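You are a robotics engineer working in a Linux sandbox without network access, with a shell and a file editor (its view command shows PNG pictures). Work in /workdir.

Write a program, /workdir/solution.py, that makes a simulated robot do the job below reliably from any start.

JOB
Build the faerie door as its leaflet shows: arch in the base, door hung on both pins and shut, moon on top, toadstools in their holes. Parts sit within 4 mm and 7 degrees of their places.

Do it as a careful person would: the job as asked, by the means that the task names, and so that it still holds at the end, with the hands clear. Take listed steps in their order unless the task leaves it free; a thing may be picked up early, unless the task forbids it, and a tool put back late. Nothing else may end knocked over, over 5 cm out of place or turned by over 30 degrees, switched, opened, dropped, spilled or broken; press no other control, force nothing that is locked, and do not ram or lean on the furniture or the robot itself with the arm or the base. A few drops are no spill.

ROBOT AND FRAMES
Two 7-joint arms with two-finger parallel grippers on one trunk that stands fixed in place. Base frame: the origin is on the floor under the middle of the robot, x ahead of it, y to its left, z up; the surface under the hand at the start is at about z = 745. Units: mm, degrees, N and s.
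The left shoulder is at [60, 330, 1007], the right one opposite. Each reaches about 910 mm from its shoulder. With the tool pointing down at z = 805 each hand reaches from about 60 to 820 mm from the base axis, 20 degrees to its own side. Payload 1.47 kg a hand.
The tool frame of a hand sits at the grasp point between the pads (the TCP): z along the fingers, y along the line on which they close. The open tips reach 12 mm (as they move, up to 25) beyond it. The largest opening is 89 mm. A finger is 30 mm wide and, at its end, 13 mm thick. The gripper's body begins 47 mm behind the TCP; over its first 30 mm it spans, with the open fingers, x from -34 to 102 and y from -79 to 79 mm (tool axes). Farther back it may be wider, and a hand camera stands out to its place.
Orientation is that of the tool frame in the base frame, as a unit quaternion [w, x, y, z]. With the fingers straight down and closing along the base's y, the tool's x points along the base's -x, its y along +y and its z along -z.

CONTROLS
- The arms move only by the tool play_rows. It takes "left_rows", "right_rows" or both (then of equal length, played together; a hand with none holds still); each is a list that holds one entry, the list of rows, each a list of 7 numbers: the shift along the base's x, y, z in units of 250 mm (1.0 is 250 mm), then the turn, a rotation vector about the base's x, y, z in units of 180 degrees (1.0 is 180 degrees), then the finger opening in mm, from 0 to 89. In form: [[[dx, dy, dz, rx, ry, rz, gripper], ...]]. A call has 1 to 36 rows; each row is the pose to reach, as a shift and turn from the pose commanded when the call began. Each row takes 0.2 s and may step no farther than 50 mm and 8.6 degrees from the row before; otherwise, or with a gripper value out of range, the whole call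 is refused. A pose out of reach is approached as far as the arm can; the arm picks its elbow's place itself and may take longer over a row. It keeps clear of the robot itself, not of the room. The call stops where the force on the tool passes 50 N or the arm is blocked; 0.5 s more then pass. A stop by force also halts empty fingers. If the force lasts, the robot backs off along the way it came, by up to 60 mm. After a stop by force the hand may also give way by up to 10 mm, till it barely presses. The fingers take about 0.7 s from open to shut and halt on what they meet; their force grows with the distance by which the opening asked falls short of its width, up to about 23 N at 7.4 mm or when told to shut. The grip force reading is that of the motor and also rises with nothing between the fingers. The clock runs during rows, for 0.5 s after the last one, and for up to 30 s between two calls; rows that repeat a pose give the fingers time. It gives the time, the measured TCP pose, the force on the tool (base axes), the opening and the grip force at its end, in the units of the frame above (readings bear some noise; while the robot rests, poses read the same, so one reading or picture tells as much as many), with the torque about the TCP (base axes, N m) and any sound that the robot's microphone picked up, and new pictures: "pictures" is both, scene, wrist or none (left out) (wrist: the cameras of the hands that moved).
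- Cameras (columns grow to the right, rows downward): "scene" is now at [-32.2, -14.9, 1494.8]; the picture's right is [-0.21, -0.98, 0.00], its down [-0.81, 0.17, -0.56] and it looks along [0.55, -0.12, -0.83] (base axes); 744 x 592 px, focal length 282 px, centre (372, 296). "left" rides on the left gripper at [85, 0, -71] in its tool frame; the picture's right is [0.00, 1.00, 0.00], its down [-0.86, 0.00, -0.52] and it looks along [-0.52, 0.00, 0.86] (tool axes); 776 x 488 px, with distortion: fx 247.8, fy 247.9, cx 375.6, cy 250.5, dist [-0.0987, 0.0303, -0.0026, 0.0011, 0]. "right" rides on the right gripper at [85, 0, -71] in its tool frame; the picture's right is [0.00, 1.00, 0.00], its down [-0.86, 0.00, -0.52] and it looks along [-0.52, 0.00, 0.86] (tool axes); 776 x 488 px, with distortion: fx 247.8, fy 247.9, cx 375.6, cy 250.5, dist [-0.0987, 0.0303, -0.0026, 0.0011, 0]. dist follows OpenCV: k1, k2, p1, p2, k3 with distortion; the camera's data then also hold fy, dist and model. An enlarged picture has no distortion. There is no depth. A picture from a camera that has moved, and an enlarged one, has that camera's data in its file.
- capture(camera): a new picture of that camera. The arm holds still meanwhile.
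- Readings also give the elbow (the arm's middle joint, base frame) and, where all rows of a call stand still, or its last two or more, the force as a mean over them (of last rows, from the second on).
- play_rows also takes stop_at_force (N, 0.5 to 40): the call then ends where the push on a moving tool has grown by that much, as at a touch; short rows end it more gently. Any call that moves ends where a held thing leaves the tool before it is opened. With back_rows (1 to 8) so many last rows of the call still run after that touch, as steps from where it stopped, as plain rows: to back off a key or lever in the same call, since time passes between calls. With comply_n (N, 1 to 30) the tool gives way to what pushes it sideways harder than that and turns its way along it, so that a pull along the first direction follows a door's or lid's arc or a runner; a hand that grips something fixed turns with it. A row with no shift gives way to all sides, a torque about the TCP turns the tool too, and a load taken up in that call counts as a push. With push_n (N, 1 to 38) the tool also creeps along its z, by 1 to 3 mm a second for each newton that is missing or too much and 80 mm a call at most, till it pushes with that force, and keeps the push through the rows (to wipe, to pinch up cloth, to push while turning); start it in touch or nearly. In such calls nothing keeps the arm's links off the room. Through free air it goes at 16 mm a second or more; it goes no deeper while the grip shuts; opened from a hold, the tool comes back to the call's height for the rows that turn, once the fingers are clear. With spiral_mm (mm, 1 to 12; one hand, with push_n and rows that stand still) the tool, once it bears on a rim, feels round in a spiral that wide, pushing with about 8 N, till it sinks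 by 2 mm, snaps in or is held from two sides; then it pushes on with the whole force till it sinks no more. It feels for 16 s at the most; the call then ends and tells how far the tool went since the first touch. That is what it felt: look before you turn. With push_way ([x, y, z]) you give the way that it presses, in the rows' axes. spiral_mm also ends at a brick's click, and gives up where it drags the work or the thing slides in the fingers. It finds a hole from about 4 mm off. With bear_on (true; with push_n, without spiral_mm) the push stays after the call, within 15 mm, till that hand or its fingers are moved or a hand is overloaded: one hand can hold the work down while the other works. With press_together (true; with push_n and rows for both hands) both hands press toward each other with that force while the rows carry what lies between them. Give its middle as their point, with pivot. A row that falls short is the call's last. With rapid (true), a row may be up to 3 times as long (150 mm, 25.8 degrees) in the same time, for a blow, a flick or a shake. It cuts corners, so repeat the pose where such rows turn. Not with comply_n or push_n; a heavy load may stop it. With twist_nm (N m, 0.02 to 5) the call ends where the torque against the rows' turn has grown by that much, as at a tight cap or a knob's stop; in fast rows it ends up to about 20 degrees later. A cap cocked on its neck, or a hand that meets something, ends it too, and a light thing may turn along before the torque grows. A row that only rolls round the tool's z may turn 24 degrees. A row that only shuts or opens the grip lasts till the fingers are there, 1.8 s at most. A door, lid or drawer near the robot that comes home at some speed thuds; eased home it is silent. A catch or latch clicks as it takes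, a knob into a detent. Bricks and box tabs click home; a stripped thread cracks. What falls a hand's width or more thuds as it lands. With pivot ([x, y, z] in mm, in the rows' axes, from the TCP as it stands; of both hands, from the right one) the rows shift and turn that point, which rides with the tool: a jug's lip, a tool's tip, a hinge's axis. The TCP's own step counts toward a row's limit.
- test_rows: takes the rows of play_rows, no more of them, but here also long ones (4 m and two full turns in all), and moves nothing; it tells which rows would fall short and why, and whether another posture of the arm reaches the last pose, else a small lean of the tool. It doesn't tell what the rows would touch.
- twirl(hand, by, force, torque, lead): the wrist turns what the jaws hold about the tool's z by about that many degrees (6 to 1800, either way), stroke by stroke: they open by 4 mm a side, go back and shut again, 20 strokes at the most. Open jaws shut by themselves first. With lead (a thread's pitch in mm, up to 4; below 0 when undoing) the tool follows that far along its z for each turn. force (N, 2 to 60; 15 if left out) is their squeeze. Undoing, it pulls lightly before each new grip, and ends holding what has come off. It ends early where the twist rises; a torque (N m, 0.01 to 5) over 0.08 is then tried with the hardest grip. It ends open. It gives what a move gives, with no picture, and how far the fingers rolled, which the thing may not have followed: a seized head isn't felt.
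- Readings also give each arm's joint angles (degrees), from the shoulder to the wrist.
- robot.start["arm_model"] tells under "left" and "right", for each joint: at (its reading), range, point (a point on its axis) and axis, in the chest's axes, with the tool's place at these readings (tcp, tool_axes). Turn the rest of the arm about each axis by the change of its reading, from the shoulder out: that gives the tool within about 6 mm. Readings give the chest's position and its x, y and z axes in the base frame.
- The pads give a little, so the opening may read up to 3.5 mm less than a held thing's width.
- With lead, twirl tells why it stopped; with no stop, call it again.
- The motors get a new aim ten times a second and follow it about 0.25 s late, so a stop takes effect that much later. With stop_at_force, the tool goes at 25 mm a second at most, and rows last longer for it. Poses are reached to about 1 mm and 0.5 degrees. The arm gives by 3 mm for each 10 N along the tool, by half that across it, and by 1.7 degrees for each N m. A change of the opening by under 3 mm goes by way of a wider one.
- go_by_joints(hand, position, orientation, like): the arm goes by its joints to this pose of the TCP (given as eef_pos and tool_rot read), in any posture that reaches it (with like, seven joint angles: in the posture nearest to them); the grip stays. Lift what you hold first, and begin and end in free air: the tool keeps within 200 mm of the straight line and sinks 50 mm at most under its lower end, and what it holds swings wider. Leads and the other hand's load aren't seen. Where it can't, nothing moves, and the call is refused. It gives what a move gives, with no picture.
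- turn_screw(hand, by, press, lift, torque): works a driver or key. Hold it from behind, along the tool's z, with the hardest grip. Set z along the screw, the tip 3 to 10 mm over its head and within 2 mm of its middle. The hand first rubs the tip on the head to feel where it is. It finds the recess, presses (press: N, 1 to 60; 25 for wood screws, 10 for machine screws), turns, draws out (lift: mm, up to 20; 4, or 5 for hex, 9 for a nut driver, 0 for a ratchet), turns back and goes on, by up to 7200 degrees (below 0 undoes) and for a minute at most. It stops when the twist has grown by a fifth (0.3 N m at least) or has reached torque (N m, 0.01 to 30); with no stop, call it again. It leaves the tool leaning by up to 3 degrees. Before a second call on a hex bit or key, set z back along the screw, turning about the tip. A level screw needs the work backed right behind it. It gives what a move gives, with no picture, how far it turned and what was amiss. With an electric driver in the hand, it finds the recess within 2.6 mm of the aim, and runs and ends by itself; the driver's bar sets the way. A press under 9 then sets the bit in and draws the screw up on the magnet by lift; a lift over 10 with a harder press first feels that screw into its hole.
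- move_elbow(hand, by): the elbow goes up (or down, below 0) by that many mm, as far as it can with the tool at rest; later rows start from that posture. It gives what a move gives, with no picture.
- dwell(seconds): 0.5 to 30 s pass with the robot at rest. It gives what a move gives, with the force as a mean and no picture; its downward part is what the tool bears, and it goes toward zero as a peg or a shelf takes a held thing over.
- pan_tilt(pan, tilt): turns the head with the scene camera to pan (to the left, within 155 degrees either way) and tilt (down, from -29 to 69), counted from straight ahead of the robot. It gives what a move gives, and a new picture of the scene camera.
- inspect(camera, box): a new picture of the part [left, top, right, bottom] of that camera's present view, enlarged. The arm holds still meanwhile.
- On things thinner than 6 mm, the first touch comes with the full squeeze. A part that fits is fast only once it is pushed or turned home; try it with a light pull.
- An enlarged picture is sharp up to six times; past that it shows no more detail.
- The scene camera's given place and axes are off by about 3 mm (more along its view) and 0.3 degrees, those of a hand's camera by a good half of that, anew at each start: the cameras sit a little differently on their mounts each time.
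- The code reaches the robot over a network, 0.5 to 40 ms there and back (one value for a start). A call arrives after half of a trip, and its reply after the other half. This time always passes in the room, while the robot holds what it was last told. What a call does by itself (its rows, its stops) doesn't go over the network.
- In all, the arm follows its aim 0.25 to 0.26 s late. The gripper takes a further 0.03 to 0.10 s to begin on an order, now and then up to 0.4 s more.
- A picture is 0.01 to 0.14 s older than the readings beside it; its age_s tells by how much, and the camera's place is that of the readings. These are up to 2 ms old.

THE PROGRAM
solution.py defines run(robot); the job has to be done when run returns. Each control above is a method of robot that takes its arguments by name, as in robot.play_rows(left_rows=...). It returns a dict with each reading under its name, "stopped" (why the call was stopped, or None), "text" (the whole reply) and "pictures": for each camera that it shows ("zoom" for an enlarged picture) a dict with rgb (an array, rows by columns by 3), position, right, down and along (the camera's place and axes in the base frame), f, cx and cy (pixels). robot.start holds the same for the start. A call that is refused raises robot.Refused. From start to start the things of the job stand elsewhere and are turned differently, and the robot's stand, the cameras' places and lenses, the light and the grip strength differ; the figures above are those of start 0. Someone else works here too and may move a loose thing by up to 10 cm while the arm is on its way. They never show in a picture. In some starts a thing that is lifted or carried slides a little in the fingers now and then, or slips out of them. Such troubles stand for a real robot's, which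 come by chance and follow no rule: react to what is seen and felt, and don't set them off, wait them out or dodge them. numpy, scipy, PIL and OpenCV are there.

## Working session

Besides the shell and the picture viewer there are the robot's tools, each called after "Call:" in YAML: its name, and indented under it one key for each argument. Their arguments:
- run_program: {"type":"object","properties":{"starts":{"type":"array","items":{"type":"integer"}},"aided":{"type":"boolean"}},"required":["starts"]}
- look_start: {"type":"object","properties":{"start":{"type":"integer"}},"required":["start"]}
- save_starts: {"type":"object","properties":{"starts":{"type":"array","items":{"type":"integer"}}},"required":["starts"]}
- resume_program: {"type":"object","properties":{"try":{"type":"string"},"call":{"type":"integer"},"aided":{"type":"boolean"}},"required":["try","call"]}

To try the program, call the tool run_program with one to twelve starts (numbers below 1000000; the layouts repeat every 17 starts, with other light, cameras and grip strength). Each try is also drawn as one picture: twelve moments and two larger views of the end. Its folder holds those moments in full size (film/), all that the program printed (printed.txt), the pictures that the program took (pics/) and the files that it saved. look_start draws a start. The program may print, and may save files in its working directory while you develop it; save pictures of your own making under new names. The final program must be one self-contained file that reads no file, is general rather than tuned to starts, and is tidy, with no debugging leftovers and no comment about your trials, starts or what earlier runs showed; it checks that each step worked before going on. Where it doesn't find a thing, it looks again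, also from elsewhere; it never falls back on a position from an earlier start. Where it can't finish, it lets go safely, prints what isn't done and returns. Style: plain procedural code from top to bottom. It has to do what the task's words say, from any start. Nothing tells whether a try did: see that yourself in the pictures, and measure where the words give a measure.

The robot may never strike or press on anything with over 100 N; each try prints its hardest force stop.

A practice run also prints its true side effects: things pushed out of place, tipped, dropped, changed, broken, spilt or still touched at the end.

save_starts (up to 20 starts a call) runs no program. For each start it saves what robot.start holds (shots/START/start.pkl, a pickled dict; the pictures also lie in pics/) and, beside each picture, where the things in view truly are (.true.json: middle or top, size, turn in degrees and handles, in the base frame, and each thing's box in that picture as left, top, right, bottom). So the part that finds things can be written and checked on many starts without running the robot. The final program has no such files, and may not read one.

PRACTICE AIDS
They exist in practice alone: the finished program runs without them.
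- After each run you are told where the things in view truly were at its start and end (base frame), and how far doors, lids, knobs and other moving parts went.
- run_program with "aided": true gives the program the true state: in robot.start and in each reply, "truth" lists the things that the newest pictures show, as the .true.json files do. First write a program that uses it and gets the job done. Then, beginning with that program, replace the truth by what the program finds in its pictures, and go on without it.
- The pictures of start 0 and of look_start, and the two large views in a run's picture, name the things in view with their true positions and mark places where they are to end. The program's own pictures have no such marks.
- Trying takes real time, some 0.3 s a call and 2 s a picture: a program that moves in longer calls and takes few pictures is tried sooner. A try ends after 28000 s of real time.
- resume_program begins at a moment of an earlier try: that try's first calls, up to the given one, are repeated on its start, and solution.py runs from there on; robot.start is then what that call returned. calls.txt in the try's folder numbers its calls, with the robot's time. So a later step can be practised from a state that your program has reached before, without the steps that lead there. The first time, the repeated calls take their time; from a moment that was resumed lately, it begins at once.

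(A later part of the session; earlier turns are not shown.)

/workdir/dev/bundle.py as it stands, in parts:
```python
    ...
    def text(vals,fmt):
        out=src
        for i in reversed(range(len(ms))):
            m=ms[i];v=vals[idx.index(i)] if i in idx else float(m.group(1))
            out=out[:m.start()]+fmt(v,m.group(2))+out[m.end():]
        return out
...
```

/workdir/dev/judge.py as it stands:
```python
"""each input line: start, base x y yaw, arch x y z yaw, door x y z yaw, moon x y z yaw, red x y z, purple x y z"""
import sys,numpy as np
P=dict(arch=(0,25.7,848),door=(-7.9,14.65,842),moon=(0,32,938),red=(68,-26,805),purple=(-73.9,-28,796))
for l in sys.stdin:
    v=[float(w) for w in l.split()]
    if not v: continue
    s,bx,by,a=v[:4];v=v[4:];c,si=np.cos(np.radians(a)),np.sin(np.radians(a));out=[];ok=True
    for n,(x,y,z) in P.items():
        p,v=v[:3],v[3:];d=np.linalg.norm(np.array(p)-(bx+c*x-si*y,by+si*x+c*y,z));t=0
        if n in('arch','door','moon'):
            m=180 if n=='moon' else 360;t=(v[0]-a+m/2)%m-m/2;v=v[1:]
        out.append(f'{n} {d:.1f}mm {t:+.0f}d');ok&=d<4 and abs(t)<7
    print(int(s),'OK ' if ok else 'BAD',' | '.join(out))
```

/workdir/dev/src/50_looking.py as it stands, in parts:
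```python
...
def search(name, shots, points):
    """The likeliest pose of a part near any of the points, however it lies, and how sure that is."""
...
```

View /workdir/runs/068_start296/film.png

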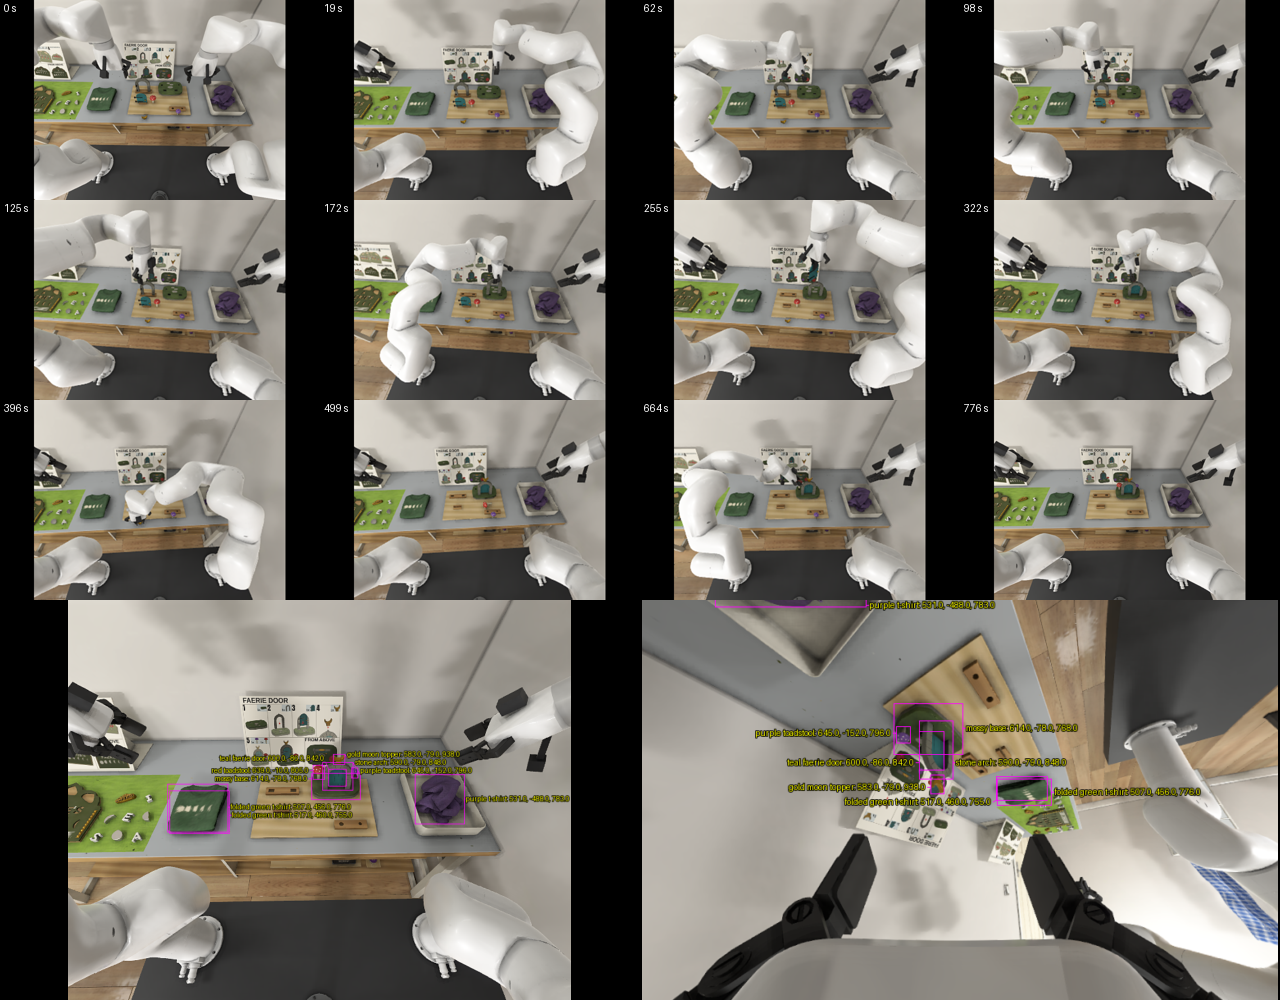

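```bash
cd /workdir && cat runs/068_start296/printed.txt; sed -n '185,300p' runs/068_start296/calls.txt | cut -c1-170; ls runs/068_start296/pics | tail -70 | tr '\n' ' '
```

```text
red: the red is not where it was
red: the fingers did not close on the red
red: the fingers did not close on the red
The faerie door is built.
185 429.2 s play_rows
186 431.7 s play_rows
187 431.7 s inspect
188 431.7 s inspect
189 431.7 s inspect
190 434.1 s play_rows
191 436.4 s play_rows
192 438.1 s play_rows
193 438.1 s inspect
194 443.3 s play_rows
195 443.3 s inspect
196 446.8 s play_rows
197 446.8 s inspect
198 453.1 s play_rows
199 453.1 s inspect
200 460.5 s play_rows
201 460.5 s inspect
202 463.9 s play_rows
203 466.2 s play_rows
204 466.2 s inspect
205 470.9 s play_rows
206 470.9 s inspect
207 473.7 s play_rows
208 477.1 s play_rows
209 477.1 s inspect
210 483.7 s play_rows
211 483.7 s inspect
212 491.4 s play_rows
213 491.4 s inspect
214 493.6 s play_rows
215 498.7 s go_by_joints
216 499.8 s pan_tilt
217 499.8 s inspect
218 503.8 s go_by_joints
219 508.5 s play_rows
220 508.5 s inspect
221 516.6 s play_rows
222 519.3 s play_rows
223 519.3 s inspect
224 525.9 s play_rows
225 531.2 s go_by_joints
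226 533.2 s go_by_joints
227 540.9 s play_rows
228 541.6 s play_rows
229 541.7 s inspect
230 542.4 s play_rows
231 545.0 s play_rows
232 545.7 s play_rows
233 547.4 s play_rows
234 549.7 s play_rows
235 553.6 s play_rows
236 558.0 s play_rows
237 558.0 s inspect
238 564.7 s play_rows
239 564.7 s inspect
240 577.0 s play_rows
241 583.7 s play_rows
242 583.7 s inspect
243 584.7 s play_rows
244 585.4 s play_rows
245 586.1 s play_rows
246 588.7 s play_rows
247 589.4 s play_rows
248 591.1 s play_rows
249 593.4 s play_rows
250 597.4 s play_rows
251 605.4 s play_rows
252 606.7 s play_rows
253 606.7 s inspect
254 613.6 s play_rows
255 613.6 s inspect
256 623.2 s play_rows
257 623.2 s inspect
258 624.0 s play_rows
259 626.5 s play_rows
260 627.2 s play_rows
261 628.0 s play_rows
262 628.7 s play_rows
263 630.6 s play_rows
264 633.3 s play_rows
265 633.3 s inspect
266 633.3 s inspect
267 633.4 s inspect
268 645.2 s play_rows
269 653.9 s play_rows
270 655.2 s play_rows
271 655.2 s inspect
272 655.3 s inspect
273 655.3 s inspect
274 655.4 s inspect
275 657.3 s play_rows
276 658.0 s play_rows
277 658.7 s play_rows
278 660.8 s play_rows
279 660.8 s inspect
280 660.9 s inspect
281 660.9 s inspect
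282 660.9 s inspect
283 663.7 s play_rows
284 663.7 s inspect
285 663.8 s inspect
286 663.9 s inspect
287 663.9 s inspect
288 665.4 s play_rows
289 668.9 s play_rows
290 668.9 s inspect
291 668.9 s inspect
292 668.9 s inspect
293 671.2 s play_rows
294 673.5 s play_rows
295 678.5 s play_rows
296 678.5 s inspect
297 686.6 s play_rows
298 688.5 s play_rows
299 688.5 s inspect
300 697.0 s play_rows
312_zoom.json 312_zoom.png 313_zoom.json 313_zoom.png 314_zoom.json 314_zoom.png 315_zoom.json 315_zoom.png 320_zoom.json 320_zoom.png 321_zoom.json 321_zoom.png 322_zoom.json 322_zoom.png 323_zoom.json 323_zoom.png 325_zoom.json 325_zoom.png 326_zoom.json 326_zoom.png 328_zoom.json 328_zoom.png 329_zoom.json 329_zoom.png 332_zoom.json 332_zoom.png 333_zoom.json 333_zoom.png 334_zoom.json 334_zoom.png 338_zoom.json 338_zoom.png 341_zoom.json 341_zoom.png 344_zoom.json 344_zoom.png 347_zoom.json 347_zoom.png 352_zoom.json 352_zoom.png 362_zoom.json 362_zoom.png 363_zoom.json 363_zoom.png 364_zoom.json 364_zoom.png 368_zoom.json 368_zoom.png 369_zoom.json 369_zoom.png 370_zoom.json 370_zoom.png 371_zoom.json 371_zoom.png 375_zoom.json 375_zoom.png 376_zoom.json 376_zoom.png 377_zoom.json 377_zoom.png 381_zoom.json 381_zoom.png 383_zoom.json 383_zoom.png 386_zoom.json 386_zoom.png 387_zoom.json 387_zoom.png 388_zoom.json 388_zoom.png 
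```

```bash
cd /workdir/runs/068_start296 && ls pics | grep png | tr '\n' ' ' | cut -c1-2600; echo; grep -c "inspect\|pan_tilt\|capture" calls.txt; python3 - <<'E'
import glob,re,json
from PIL import Image,ImageDraw
calls=[l.split() for l in open('calls.txt') if l[0].isdigit()]
ins=[int(c[0]) for c in calls if c[3]=='inspect']
z=sorted(glob.glob('pics/*_zoom.png'),key=lambda f:int(re.search(r'(\d+)_',f).group(1)))
print(len(ins),len(z))
m=dict(zip(ins,z))
want=[193,223,229,237,239,242,253,255,257,265,266,267]
W=Image.new('RGB',(4*380,3*300))
for i,c in enumerate(want):
    im=Image.open(m[c]).convert('RGB');im.thumbnail((378,298));W.paste(im,(i%4*380,i//4*300));ImageDraw.Draw(W).text((i%4*380+4,i//4*300+4),str(c),fill='yellow')
W.save('/tmp/a.png')
E
```

```text
000_left.png 000_right.png 000_scene.png 006_scene.png 007_zoom.png 011_zoom.png 015_zoom.png 020_zoom.png 023_zoom.png 030_zoom.png 034_zoom.png 037_zoom.png 040_zoom.png 045_zoom.png 048_zoom.png 050_zoom.png 054_scene.png 055_zoom.png 059_zoom.png 063_zoom.png 067_zoom.png 078_zoom.png 079_zoom.png 080_zoom.png 085_zoom.png 086_zoom.png 087_zoom.png 088_zoom.png 093_zoom.png 094_zoom.png 095_zoom.png 103_zoom.png 106_zoom.png 108_zoom.png 111_zoom.png 113_zoom.png 121_zoom.png 122_zoom.png 123_zoom.png 129_zoom.png 130_zoom.png 131_zoom.png 132_zoom.png 135_zoom.png 136_zoom.png 137_zoom.png 142_zoom.png 143_zoom.png 144_zoom.png 149_zoom.png 152_zoom.png 159_zoom.png 162_zoom.png 166_zoom.png 170_zoom.png 172_zoom.png 175_scene.png 176_zoom.png 179_zoom.png 182_zoom.png 187_zoom.png 195_zoom.png 196_zoom.png 197_zoom.png 201_zoom.png 202_zoom.png 203_zoom.png 204_zoom.png 209_zoom.png 210_zoom.png 211_zoom.png 212_zoom.png 214_zoom.png 215_zoom.png 216_zoom.png 217_zoom.png 221_zoom.png 222_zoom.png 223_zoom.png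 227_zoom.png 230_zoom.png 232_zoom.png 234_zoom.png 236_zoom.png 239_zoom.png 242_zoom.png 245_zoom.png 247_zoom.png 249_zoom.png 253_scene.png 254_zoom.png 257_zoom.png 260_zoom.png 267_zoom.png 275_zoom.png 278_zoom.png 281_zoom.png 293_zoom.png 295_zoom.png 297_zoom.png 306_zoom.png 307_zoom.png 308_zoom.png 312_zoom.png 313_zoom.png 314_zoom.png 315_zoom.png 320_zoom.png 321_zoom.png 322_zoom.png 323_zoom.png 325_zoom.png 326_zoom.png 328_zoom.png 329_zoom.png 332_zoom.png 333_zoom.png 334_zoom.png 338_zoom.png 341_zoom.png 344_zoom.png 347_zoom.png 352_zoom.png 362_zoom.png 363_zoom.png 364_zoom.png 368_zoom.png 369_zoom.png 370_zoom.png 371_zoom.png 375_zoom.png 376_zoom.png 377_zoom.png 381_zoom.png 383_zoom.png 386_zoom.png 387_zoom.png 388_zoom.png 

135
131 131
```

View /tmp/a.png

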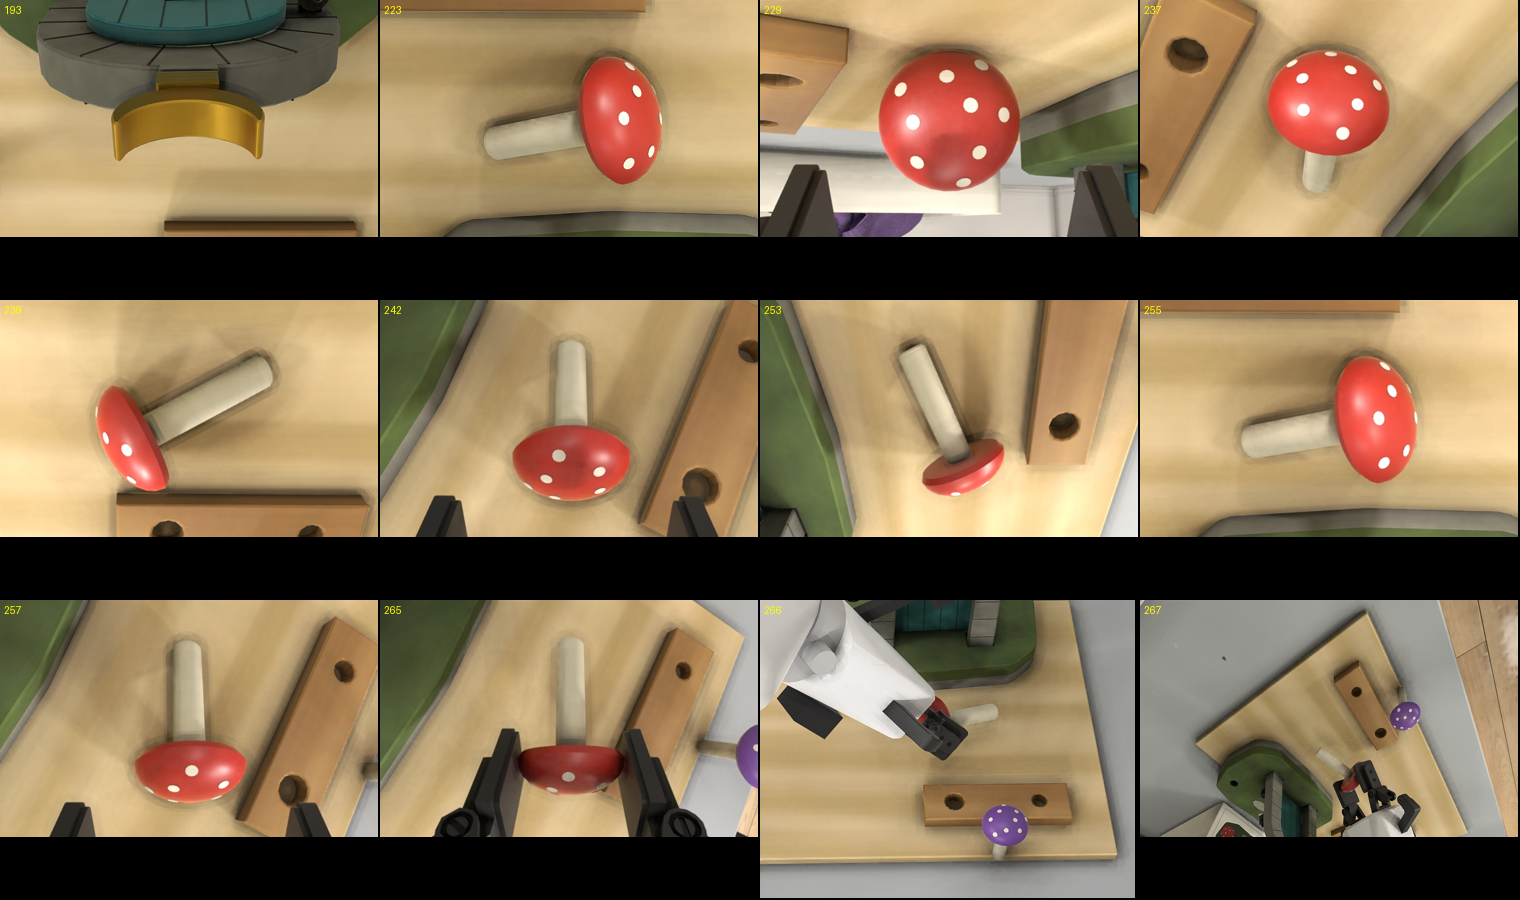

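Call:
run_program:
  starts: [307,308,309,310,311,312,313,314,315,316,317,318]

```text
start 307: the program ran to its end; ended at 528 s after 247 calls; force stops 0; side effects: none; picture: runs/069_start307/film.png
truly, at the start (base frame, mm): mossy base middle [437.0, -92.0, 768.0], turned -81.0 degrees; stone arch middle [490.0, 109.0, 835.0], turned -90.0 degrees; teal faerie door middle [382.0, 118.0, 810.0], turned -90.0 degrees; gold moon topper middle [247.0, -91.0, 763.0], turned 95.0 degrees; red toadstool middle [327.0, 129.0, 792.0], turned -171.0 degrees; purple toadstool middle [434.0, -266.0, 774.0], turned -134.0 degrees; faerie door project board middle [426.0, -20.0, 755.0], turned -90.0 degrees; folded green t-shirt middle [407.0, 455.0, 776.0], turned -89.0 degrees; folded green t-shirt middle [417.0, 459.0, 755.0], turned -91.0 degrees; door leaflet middle [727.0, 261.0, 878.0], turned -85.0 degrees; purple t-shirt middle [431.0, -488.0, 783.0]; laundry tray middle [427.0, -480.0, 772.0], turned -90.0 degrees
truly, at the end (base frame, mm): mossy base middle [437.0, -92.0, 768.0], turned -81.0 degrees; stone arch middle [462.0, -89.0, 848.0], turned -81.0 degrees; teal faerie door middle [450.0, -83.0, 842.0], turned -80.0 degrees; gold moon topper middle [468.0, -88.0, 938.0], turned 99.0 degrees; red toadstool middle [421.0, -165.0, 805.0], turned 173.0 degrees; purple toadstool middle [396.0, -25.0, 796.0], turned -117.0 degrees; folded green t-shirt middle [407.0, 455.0, 776.0], turned -89.0 degrees; folded green t-shirt middle [417.0, 459.0, 755.0], turned -91.0 degrees; purple t-shirt middle [431.0, -488.0, 783.0]; laundry tray middle [427.0, -480.0, 772.0], turned -90.0 degrees
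The faerie door is built.

start 308: the program ran to its end; ended at 577 s after 280 calls; force stops 0; side effects: none; picture: runs/069_start308/film.png
truly, at the start (base frame, mm): mossy base middle [494.0, -282.0, 768.0], turned -96.0 degrees; stone arch middle [539.0, -56.0, 835.0], turned -96.0 degrees; teal faerie door middle [432.0, -36.0, 810.0], turned -96.0 degrees; gold moon topper middle [594.0, -32.0, 772.0], turned 75.0 degrees; red toadstool middle [315.0, -289.0, 792.0], turned 171.0 degrees; purple toadstool middle [614.0, -151.0, 774.0], turned -153.0 degrees; faerie door project board middle [461.0, -178.0, 755.0], turned -96.0 degrees; purple t-shirt middle [481.0, -638.0, 783.0]; laundry tray middle [477.0, -630.0, 772.0], turned -90.0 degrees; door leaflet middle [786.0, 27.0, 878.0], turned -93.0 degrees; folded green t-shirt middle [457.0, 305.0, 776.0], turned -89.0 degrees; folded green t-shirt middle [467.0, 310.0, 755.0], turned -91.0 degrees
truly, at the end (base frame, mm): mossy base middle [494.0, -282.0, 768.0], turned -96.0 degrees; stone arch middle [518.0, -286.0, 848.0], turned -96.0 degrees; teal faerie door middle [509.0, -277.0, 842.0], turned -96.0 degrees; gold moon topper middle [525.0, -286.0, 938.0], turned -96.0 degrees; red toadstool middle [459.0, -347.0, 805.0], turned 87.0 degrees; purple toadstool middle [473.0, -205.0, 796.0], turned -155.0 degrees; folded green t-shirt middle [457.0, 305.0, 776.0], turned -89.0 degrees; folded green t-shirt middle [467.0, 310.0, 755.0], turned -91.0 degrees; half moon middle [422.0, 503.0, 751.0], turned -65.0 degrees; sign letter a middle [337.0, 497.0, 751.0], turned -70.0 degrees
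moon: the moon left the fingers
The faerie door is built.

start 309: the program ran to its end; ended at 504 s after 252 calls; force stops 0; side effects: none; picture: runs/069_start309/film.png
truly, at the start (base frame, mm): mossy base middle [504.0, -144.0, 768.0], turned 127.0 degrees; stone arch middle [486.0, 98.0, 835.0], turned -90.0 degrees; teal faerie door middle [378.0, 105.0, 810.0], turned -90.0 degrees; gold moon topper middle [235.0, -71.0, 763.0], turned 49.0 degrees; red toadstool middle [326.0, -48.0, 792.0], turned 18.0 degrees; purple toadstool middle [311.0, 36.0, 783.0], turned 171.0 degrees; faerie door project board middle [424.0, -32.0, 755.0], turned -90.0 degrees; door leaflet middle [737.0, 160.0, 878.0], turned -90.0 degrees; purple t-shirt middle [431.0, -538.0, 783.0]; laundry tray middle [427.0, -530.0, 772.0], turned -90.0 degrees; folded green t-shirt middle [407.0, 405.0, 776.0], turned -89.0 degrees; folded green t-shirt middle [417.0, 410.0, 755.0], turned -91.0 degrees
truly, at the end (base frame, mm): mossy base middle [504.0, -144.0, 768.0], turned 127.0 degrees; stone arch middle [484.0, -159.0, 848.0], turned 127.0 degrees; teal faerie door middle [497.0, -159.0, 842.0], turned 127.0 degrees; gold moon topper middle [478.0, -163.0, 938.0], turned -53.0 degrees; red toadstool middle [484.0, -74.0, 805.0], turned 12.0 degrees; purple toadstool middle [571.0, -186.0, 796.0], turned 154.0 degrees; folded green t-shirt middle [407.0, 405.0, 776.0], turned -89.0 degrees; folded green t-shirt middle [417.0, 410.0, 755.0], turned -91.0 degrees; purple t-shirt middle [431.0, -538.0, 783.0]
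The faerie door is built.

start 310: the program ran to its end; ended at 530 s after 249 calls; force stops 0; side effects: none; picture: runs/069_start310/film.png
truly, at the start (base frame, mm): mossy base middle [560.0, -50.0, 768.0], turned -9.0 degrees; stone arch middle [531.0, 184.0, 835.0], turned -90.0 degrees; teal faerie door middle [423.0, 192.0, 810.0], turned -90.0 degrees; gold moon topper middle [463.0, 115.0, 772.0], turned -39.0 degrees; red toadstool middle [462.0, -212.0, 783.0], turned -55.0 degrees; purple toadstool middle [292.0, -29.0, 774.0], turned -140.0 degrees; faerie door project board middle [468.0, 54.0, 755.0], turned -90.0 degrees; door leaflet middle [762.0, 295.0, 878.0], turned -92.0 degrees; purple t-shirt middle [481.0, -438.0, 783.0]
truly, at the end (base frame, mm): mossy base middle [560.0, -50.0, 768.0], turned -9.0 degrees; stone arch middle [563.0, -25.0, 848.0], turned -9.0 degrees; teal faerie door middle [554.0, -34.0, 842.0], turned -8.0 degrees; gold moon topper middle [565.0, -19.0, 938.0], turned -8.0 degrees; red toadstool middle [623.0, -86.0, 805.0], turned -48.0 degrees; purple toadstool middle [482.0, -67.0, 796.0], turned -152.0 degrees; folded green t-shirt middle [457.0, 505.0, 776.0], turned -89.0 degrees; purple t-shirt middle [481.0, -438.0, 783.0]; folded green t-shirt middle [467.0, 509.0, 755.0], turned -91.0 degrees; laundry tray middle [477.0, -430.0, 772.0], turned -90.0 degrees
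The faerie door is built.

start 311: the program ran to its end; ended at 531 s after 239 calls; force stops 0; side effects: none; picture: runs/069_start311/film.png
truly, at the start (base frame, mm): mossy base middle [509.0, -199.0, 768.0], turned -44.0 degrees; stone arch middle [489.0, 83.0, 835.0], turned -90.0 degrees; teal faerie door middle [380.0, 91.0, 810.0], turned -90.0 degrees; gold moon topper middle [338.0, -303.0, 752.0], turned -138.0 degrees; red toadstool middle [261.0, 58.0, 783.0], turned -77.0 degrees; purple toadstool middle [442.0, -33.0, 783.0], turned -170.0 degrees; faerie door project board middle [424.0, -47.0, 755.0], turned -90.0 degrees; door leaflet middle [693.0, 227.0, 878.0], turned -88.0 degrees; purple t-shirt middle [431.0, -538.0, 783.0]; laundry tray middle [427.0, -530.0, 772.0], turned -90.0 degrees; folded green t-shirt middle [407.0, 405.0, 776.0], turned -89.0 degrees; folded green t-shirt middle [417.0, 410.0, 755.0], turned -91.0 degrees
truly, at the end (base frame, mm): mossy base middle [509.0, -199.0, 768.0], turned -44.0 degrees; stone arch middle [527.0, -182.0, 848.0], turned -44.0 degrees; teal faerie door middle [514.0, -184.0, 842.0], turned -44.0 degrees; gold moon topper middle [532.0, -178.0, 938.0], turned -44.0 degrees; red toadstool middle [540.0, -266.0, 805.0], turned -102.0 degrees; purple toadstool middle [436.0, -168.0, 796.0], turned -179.0 degrees; folded green t-shirt middle [407.0, 405.0, 776.0], turned -89.0 degrees; folded green t-shirt middle [417.0, 410.0, 755.0], turned -91.0 degrees; purple t-shirt middle [431.0, -538.0, 783.0]
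The faerie door is built.

start 312: the program ran to its end; ended at 695 s after 321 calls; force stops 0; side effects: none; picture: runs/069_start312/film.png
truly, at the start (base frame, mm): mossy base middle [626.0, -206.0, 768.0], turned -68.0 degrees; stone arch middle [580.0, 40.0, 835.0], turned -90.0 degrees; teal faerie door middle [472.0, 48.0, 810.0], turned -90.0 degrees; gold moon topper middle [341.0, -272.0, 760.0], turned -156.0 degrees; red toadstool middle [379.0, -313.0, 766.0], turned -175.0 degrees; purple toadstool middle [338.0, -204.0, 774.0], turned 13.0 degrees; purple t-shirt middle [531.0, -588.0, 783.0]; laundry tray middle [527.0, -580.0, 772.0], turned -90.0 degrees; sign letter a middle [387.0, 547.0, 751.0], turned -70.0 degrees; half moon middle [472.0, 553.0, 751.0], turned -65.0 degrees; folded green t-shirt middle [507.0, 356.0, 776.0], turned -89.0 degrees; gibbous moon middle [392.0, 620.0, 751.0], turned -50.0 degrees; sign letter e middle [472.0, 620.0, 751.0], turned -102.0 degrees; folded green t-shirt middle [517.0, 360.0, 755.0], turned -91.0 degrees; sign letter i middle [562.0, 580.0, 751.0], turned -55.0 degrees; crescent moon middle [467.0, 690.0, 751.0], turned -120.0 degrees
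truly, at the end (base frame, mm): mossy base middle [626.0, -206.0, 768.0], turned -68.0 degrees; stone arch middle [649.0, -196.0, 848.0], turned -68.0 degrees; teal faerie door middle [636.0, -193.0, 842.0], turned -67.0 degrees; gold moon topper middle [655.0, -193.0, 938.0], turned -68.0 degrees; red toadstool middle [627.0, -279.0, 805.0], turned 178.0 degrees; purple toadstool middle [571.0, -148.0, 796.0], turned 15.0 degrees; folded green t-shirt middle [507.0, 356.0, 776.0], turned -89.0 degrees; folded green t-shirt middle [517.0, 360.0, 755.0], turned -91.0 degrees; sign letter a middle [387.0, 547.0, 751.0], turned -70.0 degrees
The faerie door is built.

start 313: the program ran to its end; ended at 590 s after 263 calls; force stops 0; side effects: none; picture: runs/069_start313/film.png
truly, at the start (base frame, mm): mossy base middle [614.0, -78.0, 768.0], turned 91.0 degrees; stone arch middle [580.0, 140.0, 835.0], turned -90.0 degrees; teal faerie door middle [472.0, 148.0, 810.0], turned -90.0 degrees; gold moon topper middle [346.0, 112.0, 763.0], turned -75.0 degrees; red toadstool middle [479.0, 57.0, 792.0], turned 71.0 degrees; purple toadstool middle [378.0, -123.0, 783.0], turned -103.0 degrees; faerie door project board middle [517.0, 10.0, 755.0], turned -90.0 degrees; folded green t-shirt middle [507.0, 456.0, 776.0], turned -89.0 degrees; folded green t-shirt middle [517.0, 460.0, 755.0], turned -91.0 degrees
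truly, at the end (base frame, mm): mossy base middle [614.0, -78.0, 768.0], turned 91.0 degrees; stone arch middle [589.0, -79.0, 848.0], turned 91.0 degrees; teal faerie door middle [600.0, -86.0, 842.0], turned 92.0 degrees; gold moon topper middle [582.0, -79.0, 938.0], turned -89.0 degrees; red toadstool middle [639.0, -9.0, 805.0], turned -16.0 degrees; purple toadstool middle [645.0, -151.0, 796.0], turned -111.0 degrees; folded green t-shirt middle [507.0, 456.0, 776.0], turned -89.0 degrees; folded green t-shirt middle [517.0, 460.0, 755.0], turned -91.0 degrees; purple t-shirt middle [531.0, -488.0, 783.0]
red: the red is not where it was
The faerie door is built.

start 314: the program ran to its end; ended at 546 s after 260 calls; force stops 0; side effects: none; picture: runs/069_start314/film.png
truly, at the start (base frame, mm): mossy base middle [490.0, -262.0, 768.0], turned -97.0 degrees; stone arch middle [521.0, 8.0, 835.0], turned -90.0 degrees; teal faerie door middle [413.0, 15.0, 810.0], turned -90.0 degrees; gold moon topper middle [633.0, -165.0, 763.0], turned 58.0 degrees; red toadstool middle [638.0, -81.0, 783.0], turned 9.0 degrees; purple toadstool middle [373.0, -399.0, 774.0], turned -138.0 degrees; purple t-shirt middle [481.0, -638.0, 783.0]; laundry tray middle [477.0, -630.0, 772.0], turned -90.0 degrees; folded green t-shirt middle [457.0, 305.0, 776.0], turned -89.0 degrees; faerie door project board middle [459.0, -123.0, 755.0], turned -90.0 degrees; folded green t-shirt middle [467.0, 310.0, 755.0], turned -91.0 degrees
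truly, at the end (base frame, mm): mossy base middle [490.0, -262.0, 768.0], turned -97.0 degrees; stone arch middle [514.0, -265.0, 848.0], turned -97.0 degrees; teal faerie door middle [505.0, -256.0, 842.0], turned -97.0 degrees; gold moon topper middle [521.0, -267.0, 938.0], turned 83.0 degrees; red toadstool middle [454.0, -326.0, 805.0], turned -5.0 degrees; purple toadstool middle [470.0, -186.0, 796.0], turned -119.0 degrees; folded green t-shirt middle [457.0, 305.0, 776.0], turned -89.0 degrees; folded green t-shirt middle [467.0, 310.0, 755.0], turned -91.0 degrees; half moon middle [422.0, 503.0, 751.0], turned -65.0 degrees; sign letter a middle [337.0, 497.0, 751.0], turned -70.0 degrees
The faerie door is built.

start 315: the program ran to its end; ended at 618 s after 270 calls; force stops 0; side effects: none; picture: runs/069_start315/film.png
truly, at the start (base frame, mm): mossy base middle [633.0, -77.0, 768.0], turned -22.0 degrees; stone arch middle [582.0, 199.0, 835.0], turned -90.0 degrees; teal faerie door middle [473.0, 207.0, 810.0], turned -90.0 degrees; gold moon topper middle [343.0, 49.0, 763.0], turned 48.0 degrees; red toadstool middle [444.0, 106.0, 792.0], turned 72.0 degrees; purple toadstool middle [353.0, -148.0, 774.0], turned -32.0 degrees; faerie door project board middle [519.0, 69.0, 755.0], turned -90.0 degrees; purple t-shirt middle [531.0, -438.0, 783.0]; folded green t-shirt middle [507.0, 506.0, 776.0], turned -89.0 degrees; laundry tray middle [527.0, -430.0, 772.0], turned -90.0 degrees; folded green t-shirt middle [517.0, 510.0, 755.0], turned -91.0 degrees; door leaflet middle [807.0, 267.0, 878.0], turned -96.0 degrees
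truly, at the end (base frame, mm): mossy base middle [633.0, -77.0, 768.0], turned -22.0 degrees; stone arch middle [643.0, -54.0, 848.0], turned -22.0 degrees; teal faerie door middle [631.0, -61.0, 842.0], turned -22.0 degrees; gold moon topper middle [645.0, -47.0, 938.0], turned -22.0 degrees; red toadstool middle [687.0, -126.0, 805.0], turned 54.0 degrees; purple toadstool middle [554.0, -75.0, 796.0], turned -33.0 degrees; folded green t-shirt middle [507.0, 506.0, 776.0], turned -89.0 degrees; purple t-shirt middle [531.0, -438.0, 783.0]; folded green t-shirt middle [517.0, 510.0, 755.0], turned -91.0 degrees
purple: the purple is not where it was
purple: the fingers did not close on the purple
The faerie door is built.

start 316: the program ran to its end; ended at 526 s after 246 calls; force stops 0; side effects: none; picture: runs/069_start316/film.png
truly, at the start (base frame, mm): mossy base middle [571.0, -259.0, 768.0], turned -26.0 degrees; stone arch middle [530.0, 40.0, 835.0], turned -90.0 degrees; teal faerie door middle [422.0, 48.0, 810.0], turned -90.0 degrees; gold moon topper middle [442.0, -49.0, 772.0], turned 76.0 degrees; red toadstool middle [307.0, -134.0, 783.0], turned -164.0 degrees; purple toadstool middle [391.0, -312.0, 783.0], turned -21.0 degrees; purple t-shirt middle [481.0, -588.0, 783.0]; laundry tray middle [477.0, -580.0, 772.0], turned -90.0 degrees; faerie door project board middle [467.0, -90.0, 755.0], turned -90.0 degrees
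truly, at the end (base frame, mm): mossy base middle [571.0, -259.0, 768.0], turned -26.0 degrees; stone arch middle [582.0, -236.0, 848.0], turned -25.0 degrees; teal faerie door middle [571.0, -243.0, 842.0], turned -25.0 degrees; gold moon topper middle [586.0, -230.0, 938.0], turned -26.0 degrees; red toadstool middle [621.0, -312.0, 805.0], turned -178.0 degrees; purple toadstool middle [492.0, -252.0, 796.0], turned -18.0 degrees; folded green t-shirt middle [457.0, 355.0, 776.0], turned -89.0 degrees; folded green t-shirt middle [467.0, 360.0, 755.0], turned -91.0 degrees; half moon middle [422.0, 553.0, 751.0], turned -65.0 degrees; sign letter a middle [337.0, 547.0, 751.0], turned -70.0 degrees
The faerie door is built.

start 317: the program ran to its end; ended at 525 s after 246 calls; force stops 0; side effects: none; picture: runs/069_start317/film.png
truly, at the start (base frame, mm): mossy base middle [480.0, -65.0, 768.0], turned -134.0 degrees; stone arch middle [484.0, 213.0, 835.0], turned -92.0 degrees; teal faerie door middle [376.0, 225.0, 810.0], turned -92.0 degrees; gold moon topper middle [307.0, 163.0, 772.0], turned -128.0 degrees; red toadstool middle [322.0, -233.0, 783.0], turned 139.0 degrees; purple toadstool middle [408.0, 138.0, 783.0], turned 166.0 degrees; faerie door project board middle [416.0, 85.0, 755.0], turned -92.0 degrees; purple t-shirt middle [431.0, -438.0, 783.0]; door leaflet middle [731.0, 200.0, 878.0], turned -89.0 degrees; laundry tray middle [427.0, -430.0, 772.0], turned -90.0 degrees; folded green t-shirt middle [407.0, 505.0, 776.0], turned -89.0 degrees
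truly, at the end (base frame, mm): mossy base middle [480.0, -65.0, 768.0], turned -134.0 degrees; stone arch middle [498.0, -82.0, 848.0], turned -134.0 degrees; teal faerie door middle [495.0, -70.0, 842.0], turned -134.0 degrees; gold moon topper middle [502.0, -87.0, 938.0], turned -134.0 degrees; red toadstool middle [413.0, -96.0, 805.0], turned -174.0 degrees; purple toadstool middle [511.0, 8.0, 796.0], turned 157.0 degrees; purple t-shirt middle [431.0, -438.0, 783.0]; folded green t-shirt middle [407.0, 505.0, 776.0], turned -89.0 degrees; laundry tray middle [427.0, -430.0, 772.0], turned -90.0 degrees; folded green t-shirt middle [417.0, 510.0, 755.0], turned -91.0 degrees
The faerie door is built.

start 318: the program ran to its end; ended at 582 s after 274 calls; force stops 0; side effects: none; picture: runs/069_start318/film.png
truly, at the start (base frame, mm): mossy base middle [506.0, -314.0, 768.0], turned -147.0 degrees; stone arch middle [594.0, 11.0, 835.0], turned -97.0 degrees; teal faerie door middle [487.0, 33.0, 810.0], turned -97.0 degrees; gold moon topper middle [496.0, -68.0, 772.0], turned -113.0 degrees; red toadstool middle [346.0, -216.0, 783.0], turned 123.0 degrees; purple toadstool middle [377.0, -92.0, 783.0], turned 131.0 degrees; faerie door project board middle [514.0, -110.0, 755.0], turned -97.0 degrees; purple t-shirt middle [531.0, -588.0, 783.0]; laundry tray middle [527.0, -580.0, 772.0], turned -90.0 degrees
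truly, at the end (base frame, mm): mossy base middle [506.0, -314.0, 768.0], turned -147.0 degrees; stone arch middle [519.0, -335.0, 848.0], turned -147.0 degrees; teal faerie door middle [520.0, -322.0, 842.0], turned -146.0 degrees; gold moon topper middle [523.0, -340.0, 938.0], turned -147.0 degrees; red toadstool middle [434.0, -329.0, 805.0], turned 112.0 degrees; purple toadstool middle [552.0, -250.0, 796.0], turned 118.0 degrees; folded green t-shirt middle [507.0, 355.0, 776.0], turned -89.0 degrees; folded green t-shirt middle [517.0, 359.0, 755.0], turned -91.0 degrees; sign letter a middle [387.0, 547.0, 751.0], turned -70.0 degrees
arch: the arch left the fingers
The faerie door is built.
```

```bash
cd /workdir && python3 dev/judge.py <<'E'
307 437 -92 -81 462 -89 848 -81 450 -83 842 -80 468 -88 938 99 421 -165 805 396 -25 796
308 494 -282 -96 518 -286 848 -96 509 -277 842 -96 525 -286 938 -96 459 -347 805 473 -205 796
309 504 -144 127 484 -159 848 127 497 -159 842 127 478 -163 938 -53 484 -74 805 571 -186 796
310 560 -50 -9 563 -25 848 -9 554 -34 842 -8 565 -19 938 -8 623 -86 805 482 -67 796
311 509 -199 -44 527 -182 848 -44 514 -184 842 -44 532 -178 938 -44 540 -266 805 436 -168 796
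312 626 -206 -68 649 -196 848 -68 636 -193 842 -67 655 -193 938 -68 627 -279 805 571 -148 796
313 614 -78 91 589 -79 848 91 600 -86 842 92 582 -79 938 -89 639 -9 805 645 -151 796
314 490 -262 -97 514 -265 848 -97 505 -256 842 -97 521 -267 938 83 454 -326 805 470 -186 796
315 633 -77 -22 643 -54 848 -22 631 -61 842 -22 645 -47 938 -22 687 -126 805 554 -75 796
316 571 -259 -26 582 -236 848 -25 571 -243 842 -25 586 -230 938 -26 621 -312 805 492 -252 796
317 480 -65 -134 498 -82 848 -134 495 -70 842 -134 502 -87 938 -134 413 -96 805 511 8 796
318 506 -314 -147 519 -335 848 -147 520 -322 842 -146 523 -340 938 -147 434 -329 805 552 -250 796
E
cmp solution.py dev/final_068.py && cmp solution.py runs/069_start318/solution.py && echo same; grep -h "" runs/06[89]_start*/printed.txt | sort | uniq -c; grep -l "not where" runs/06[89]_start*/printed.txt; grep -n "#" solution.py | grep -v "# -----" | cut -c1-170
```

```text
307 OK  arch 1.1mm +0d | door 1.1mm +1d | moon 1.2mm +0d | red 2.0mm +0d | purple 2.4mm +0d
308 OK  arch 2.0mm +0d | door 1.4mm +0d | moon 1.1mm +0d | red 2.0mm +0d | purple 1.1mm +0d
309 OK  arch 0.7mm +0d | door 0.1mm +0d | moon 0.5mm +0d | red 0.2mm +0d | purple 0.2mm +0d
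310 OK  arch 1.1mm +0d | door 0.6mm +1d | moon 0.6mm +1d | red 0.3mm +0d | purple 1.1mm +0d
311 OK  arch 1.5mm +0d | door 1.1mm +0d | moon 2.2mm +0d | red 1.1mm +0d | purple 0.4mm +0d
312 OK  arch 0.9mm +0d | door 0.7mm +1d | moon 1.2mm +0d | red 0.4mm +0d | purple 1.4mm +0d
313 OK  arch 0.9mm +0d | door 0.5mm +1d | moon 0.4mm +0d | red 0.6mm +0d | purple 1.8mm +0d
314 OK  arch 1.5mm +0d | door 0.5mm +0d | moon 1.3mm +0d | red 1.9mm +0d | purple 1.4mm +0d
315 OK  arch 0.9mm +0d | door 0.6mm +0d | moon 0.3mm +0d | red 0.9mm +0d | purple 0.3mm +0d
316 OK  arch 0.3mm +1d | door 0.9mm +1d | moon 1.0mm +0d | red 0.3mm +0d | purple 0.4mm +0d
317 OK  arch 1.0mm +0d | door 1.1mm +0d | moon 1.0mm +0d | red 1.1mm +0d | purple 0.4mm +0d
318 OK  arch 1.1mm +0d | door 0.6mm +1d | moon 0.9mm +0d | red 0.8mm +0d | purple 0.8mm +0d
same
     24 The faerie door is built.
      1 arch: the arch left the fingers
      1 moon: the moon left the fingers
      1 purple: the fingers did not close on the purple
      3 purple: the purple is not where it was
      2 red: the fingers did not close on the red
      3 red: the red is not where it was
runs/068_start296/printed.txt
runs/068_start297/printed.txt
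runs/068_start298/printed.txt
runs/068_start303/printed.txt
runs/069_start313/printed.txt
runs/069_start315/printed.txt
168:# In a part's own frame x points to the right, y to the back and z up from its foot.
259:# Room to keep out of. The table, the clutter to the left of the board and the space over things not yet found are
260:# placed by the board, and the wall by the tray; the bounds (the far left, the robot's stands) are in the base frame.
292:# Hue, saturation and brightness of each paint, with the table top taken as white.
472:    if 'backdrop' in shape:  # the board and the table round it: any other colour may be a thing that stands on them
558:# An idle hand waits here, out of the way and with its camera on the work.
561:FREE_AIR = 340  # the height over the table from which a swing, which may sink on its way, meets nothing
564:# How near a hand may come to each thing.
568:STATE = {}  # the robot, and its newest readings
569:GRIP = {}   # the opening last asked of each hand
570:HELD = {}   # for a hand that holds a part: its name, and its pose in the tool frame
571:WORLD = {}  # the pose of each thing and zone
883:    rolls = load and 'round' in SHAPES[load[0]]  # it would roll far after a fall
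921:    for first in (-30 * tool(hand)[:3, 2], 10 * (Z + inward), 30 * inward):  # a row out of reach ends the call
938:FREE = (20, 20, 20, 20, 20, 20)  # the doubt about a thing that may lie anyhow: along and about x, y and z
939:FLAT = (20, 20, 0.01, 0.002, 0.002, 10)  # the doubt about a thing that stands flat at a known height
941:YAWS = dict(base=(-180, 180), board=(-175, -5), leaflet=(-125, -55), tray=(-110, -70))  # how each may be turned
942:# The turn that leaves a part's outline much the same, and the paint that gives it away.
945:ROLLED = [pose(30 * Z, turn(Y, roll)) @ pose(-30 * Z) for roll in (0, -16, 16, -32, 32)]  # the moon, on its round back
946:WHITE = {}  # for each camera: the table's colour
947:MOUNT = {}  # for each camera: its pose on the hand, or the correction of its given pose on the head
990:    shot['rgb'][cut_off, 0] = np.maximum(red, 1.6 * green - 0.6 * blue)  # overexposed wood and gold lose their red
1006:    warmth = colours[:, 0] / colours[:, 2]  # the paper and the tray are warmer
1058:            stretched = max(0, 48 - q[3])  # a straight arm does not follow a path well
1315:    WORLD['wall'] = pose(Y * min(0, WORLD['tray'][1, 3] + 430))  # the wall is no nearer than the tray's far side
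1357:                    continue  # it seems to have left its seat, which takes a second look to believe
1369:# Ways to hold each part: the middle between the pads, the closing axis, the width, how far the tips best reach
1370:# past the middle, how far the hand may lean about that axis from over the part's top, and a cost.
1377:# The turns from upright at which each part lies still, or sinks onto its side when let go.
1735:# The arch would rock along with a spiral, so its pins are felt for by taps at these offsets.
1788:    askew = measure(name, T, shots)  # it may sit askew or have flipped over, if that suits the pictures clearly better
1794:    if 'round' in shape:  # a turn about its own axis makes no difference
2068:            if tried and tried[-1][0] not in WORLD:  # the part moved last has slipped, and may lie anywhere
2095:    WORLD['tray'] = pose(WORLD['board'][:3, 3] - 450 * Y, turn(Z, -90))  # as near as it can stand, till it is measured
```

View /workdir/runs/069_start318/film.png

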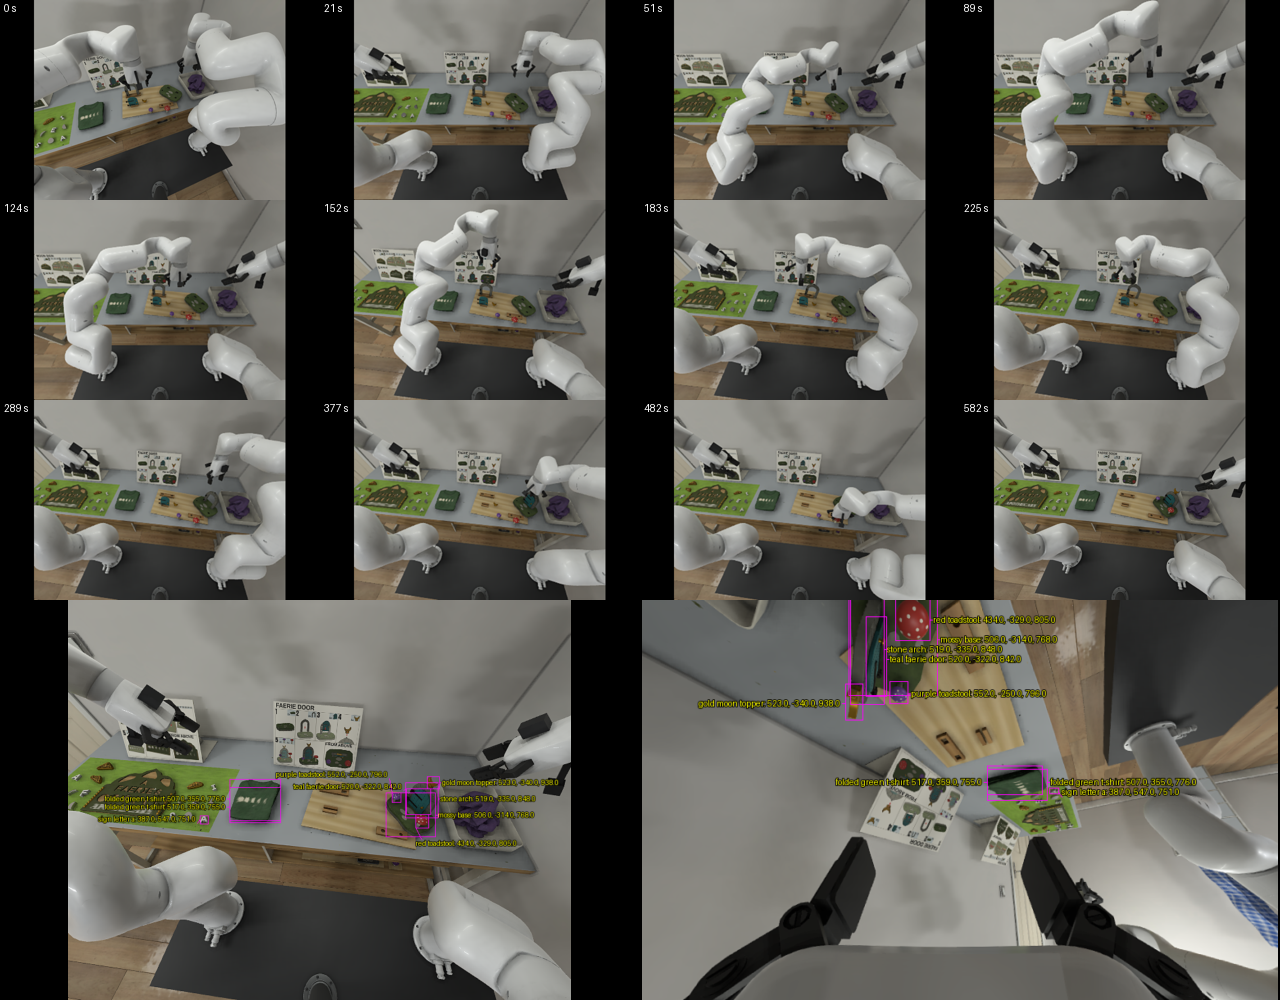

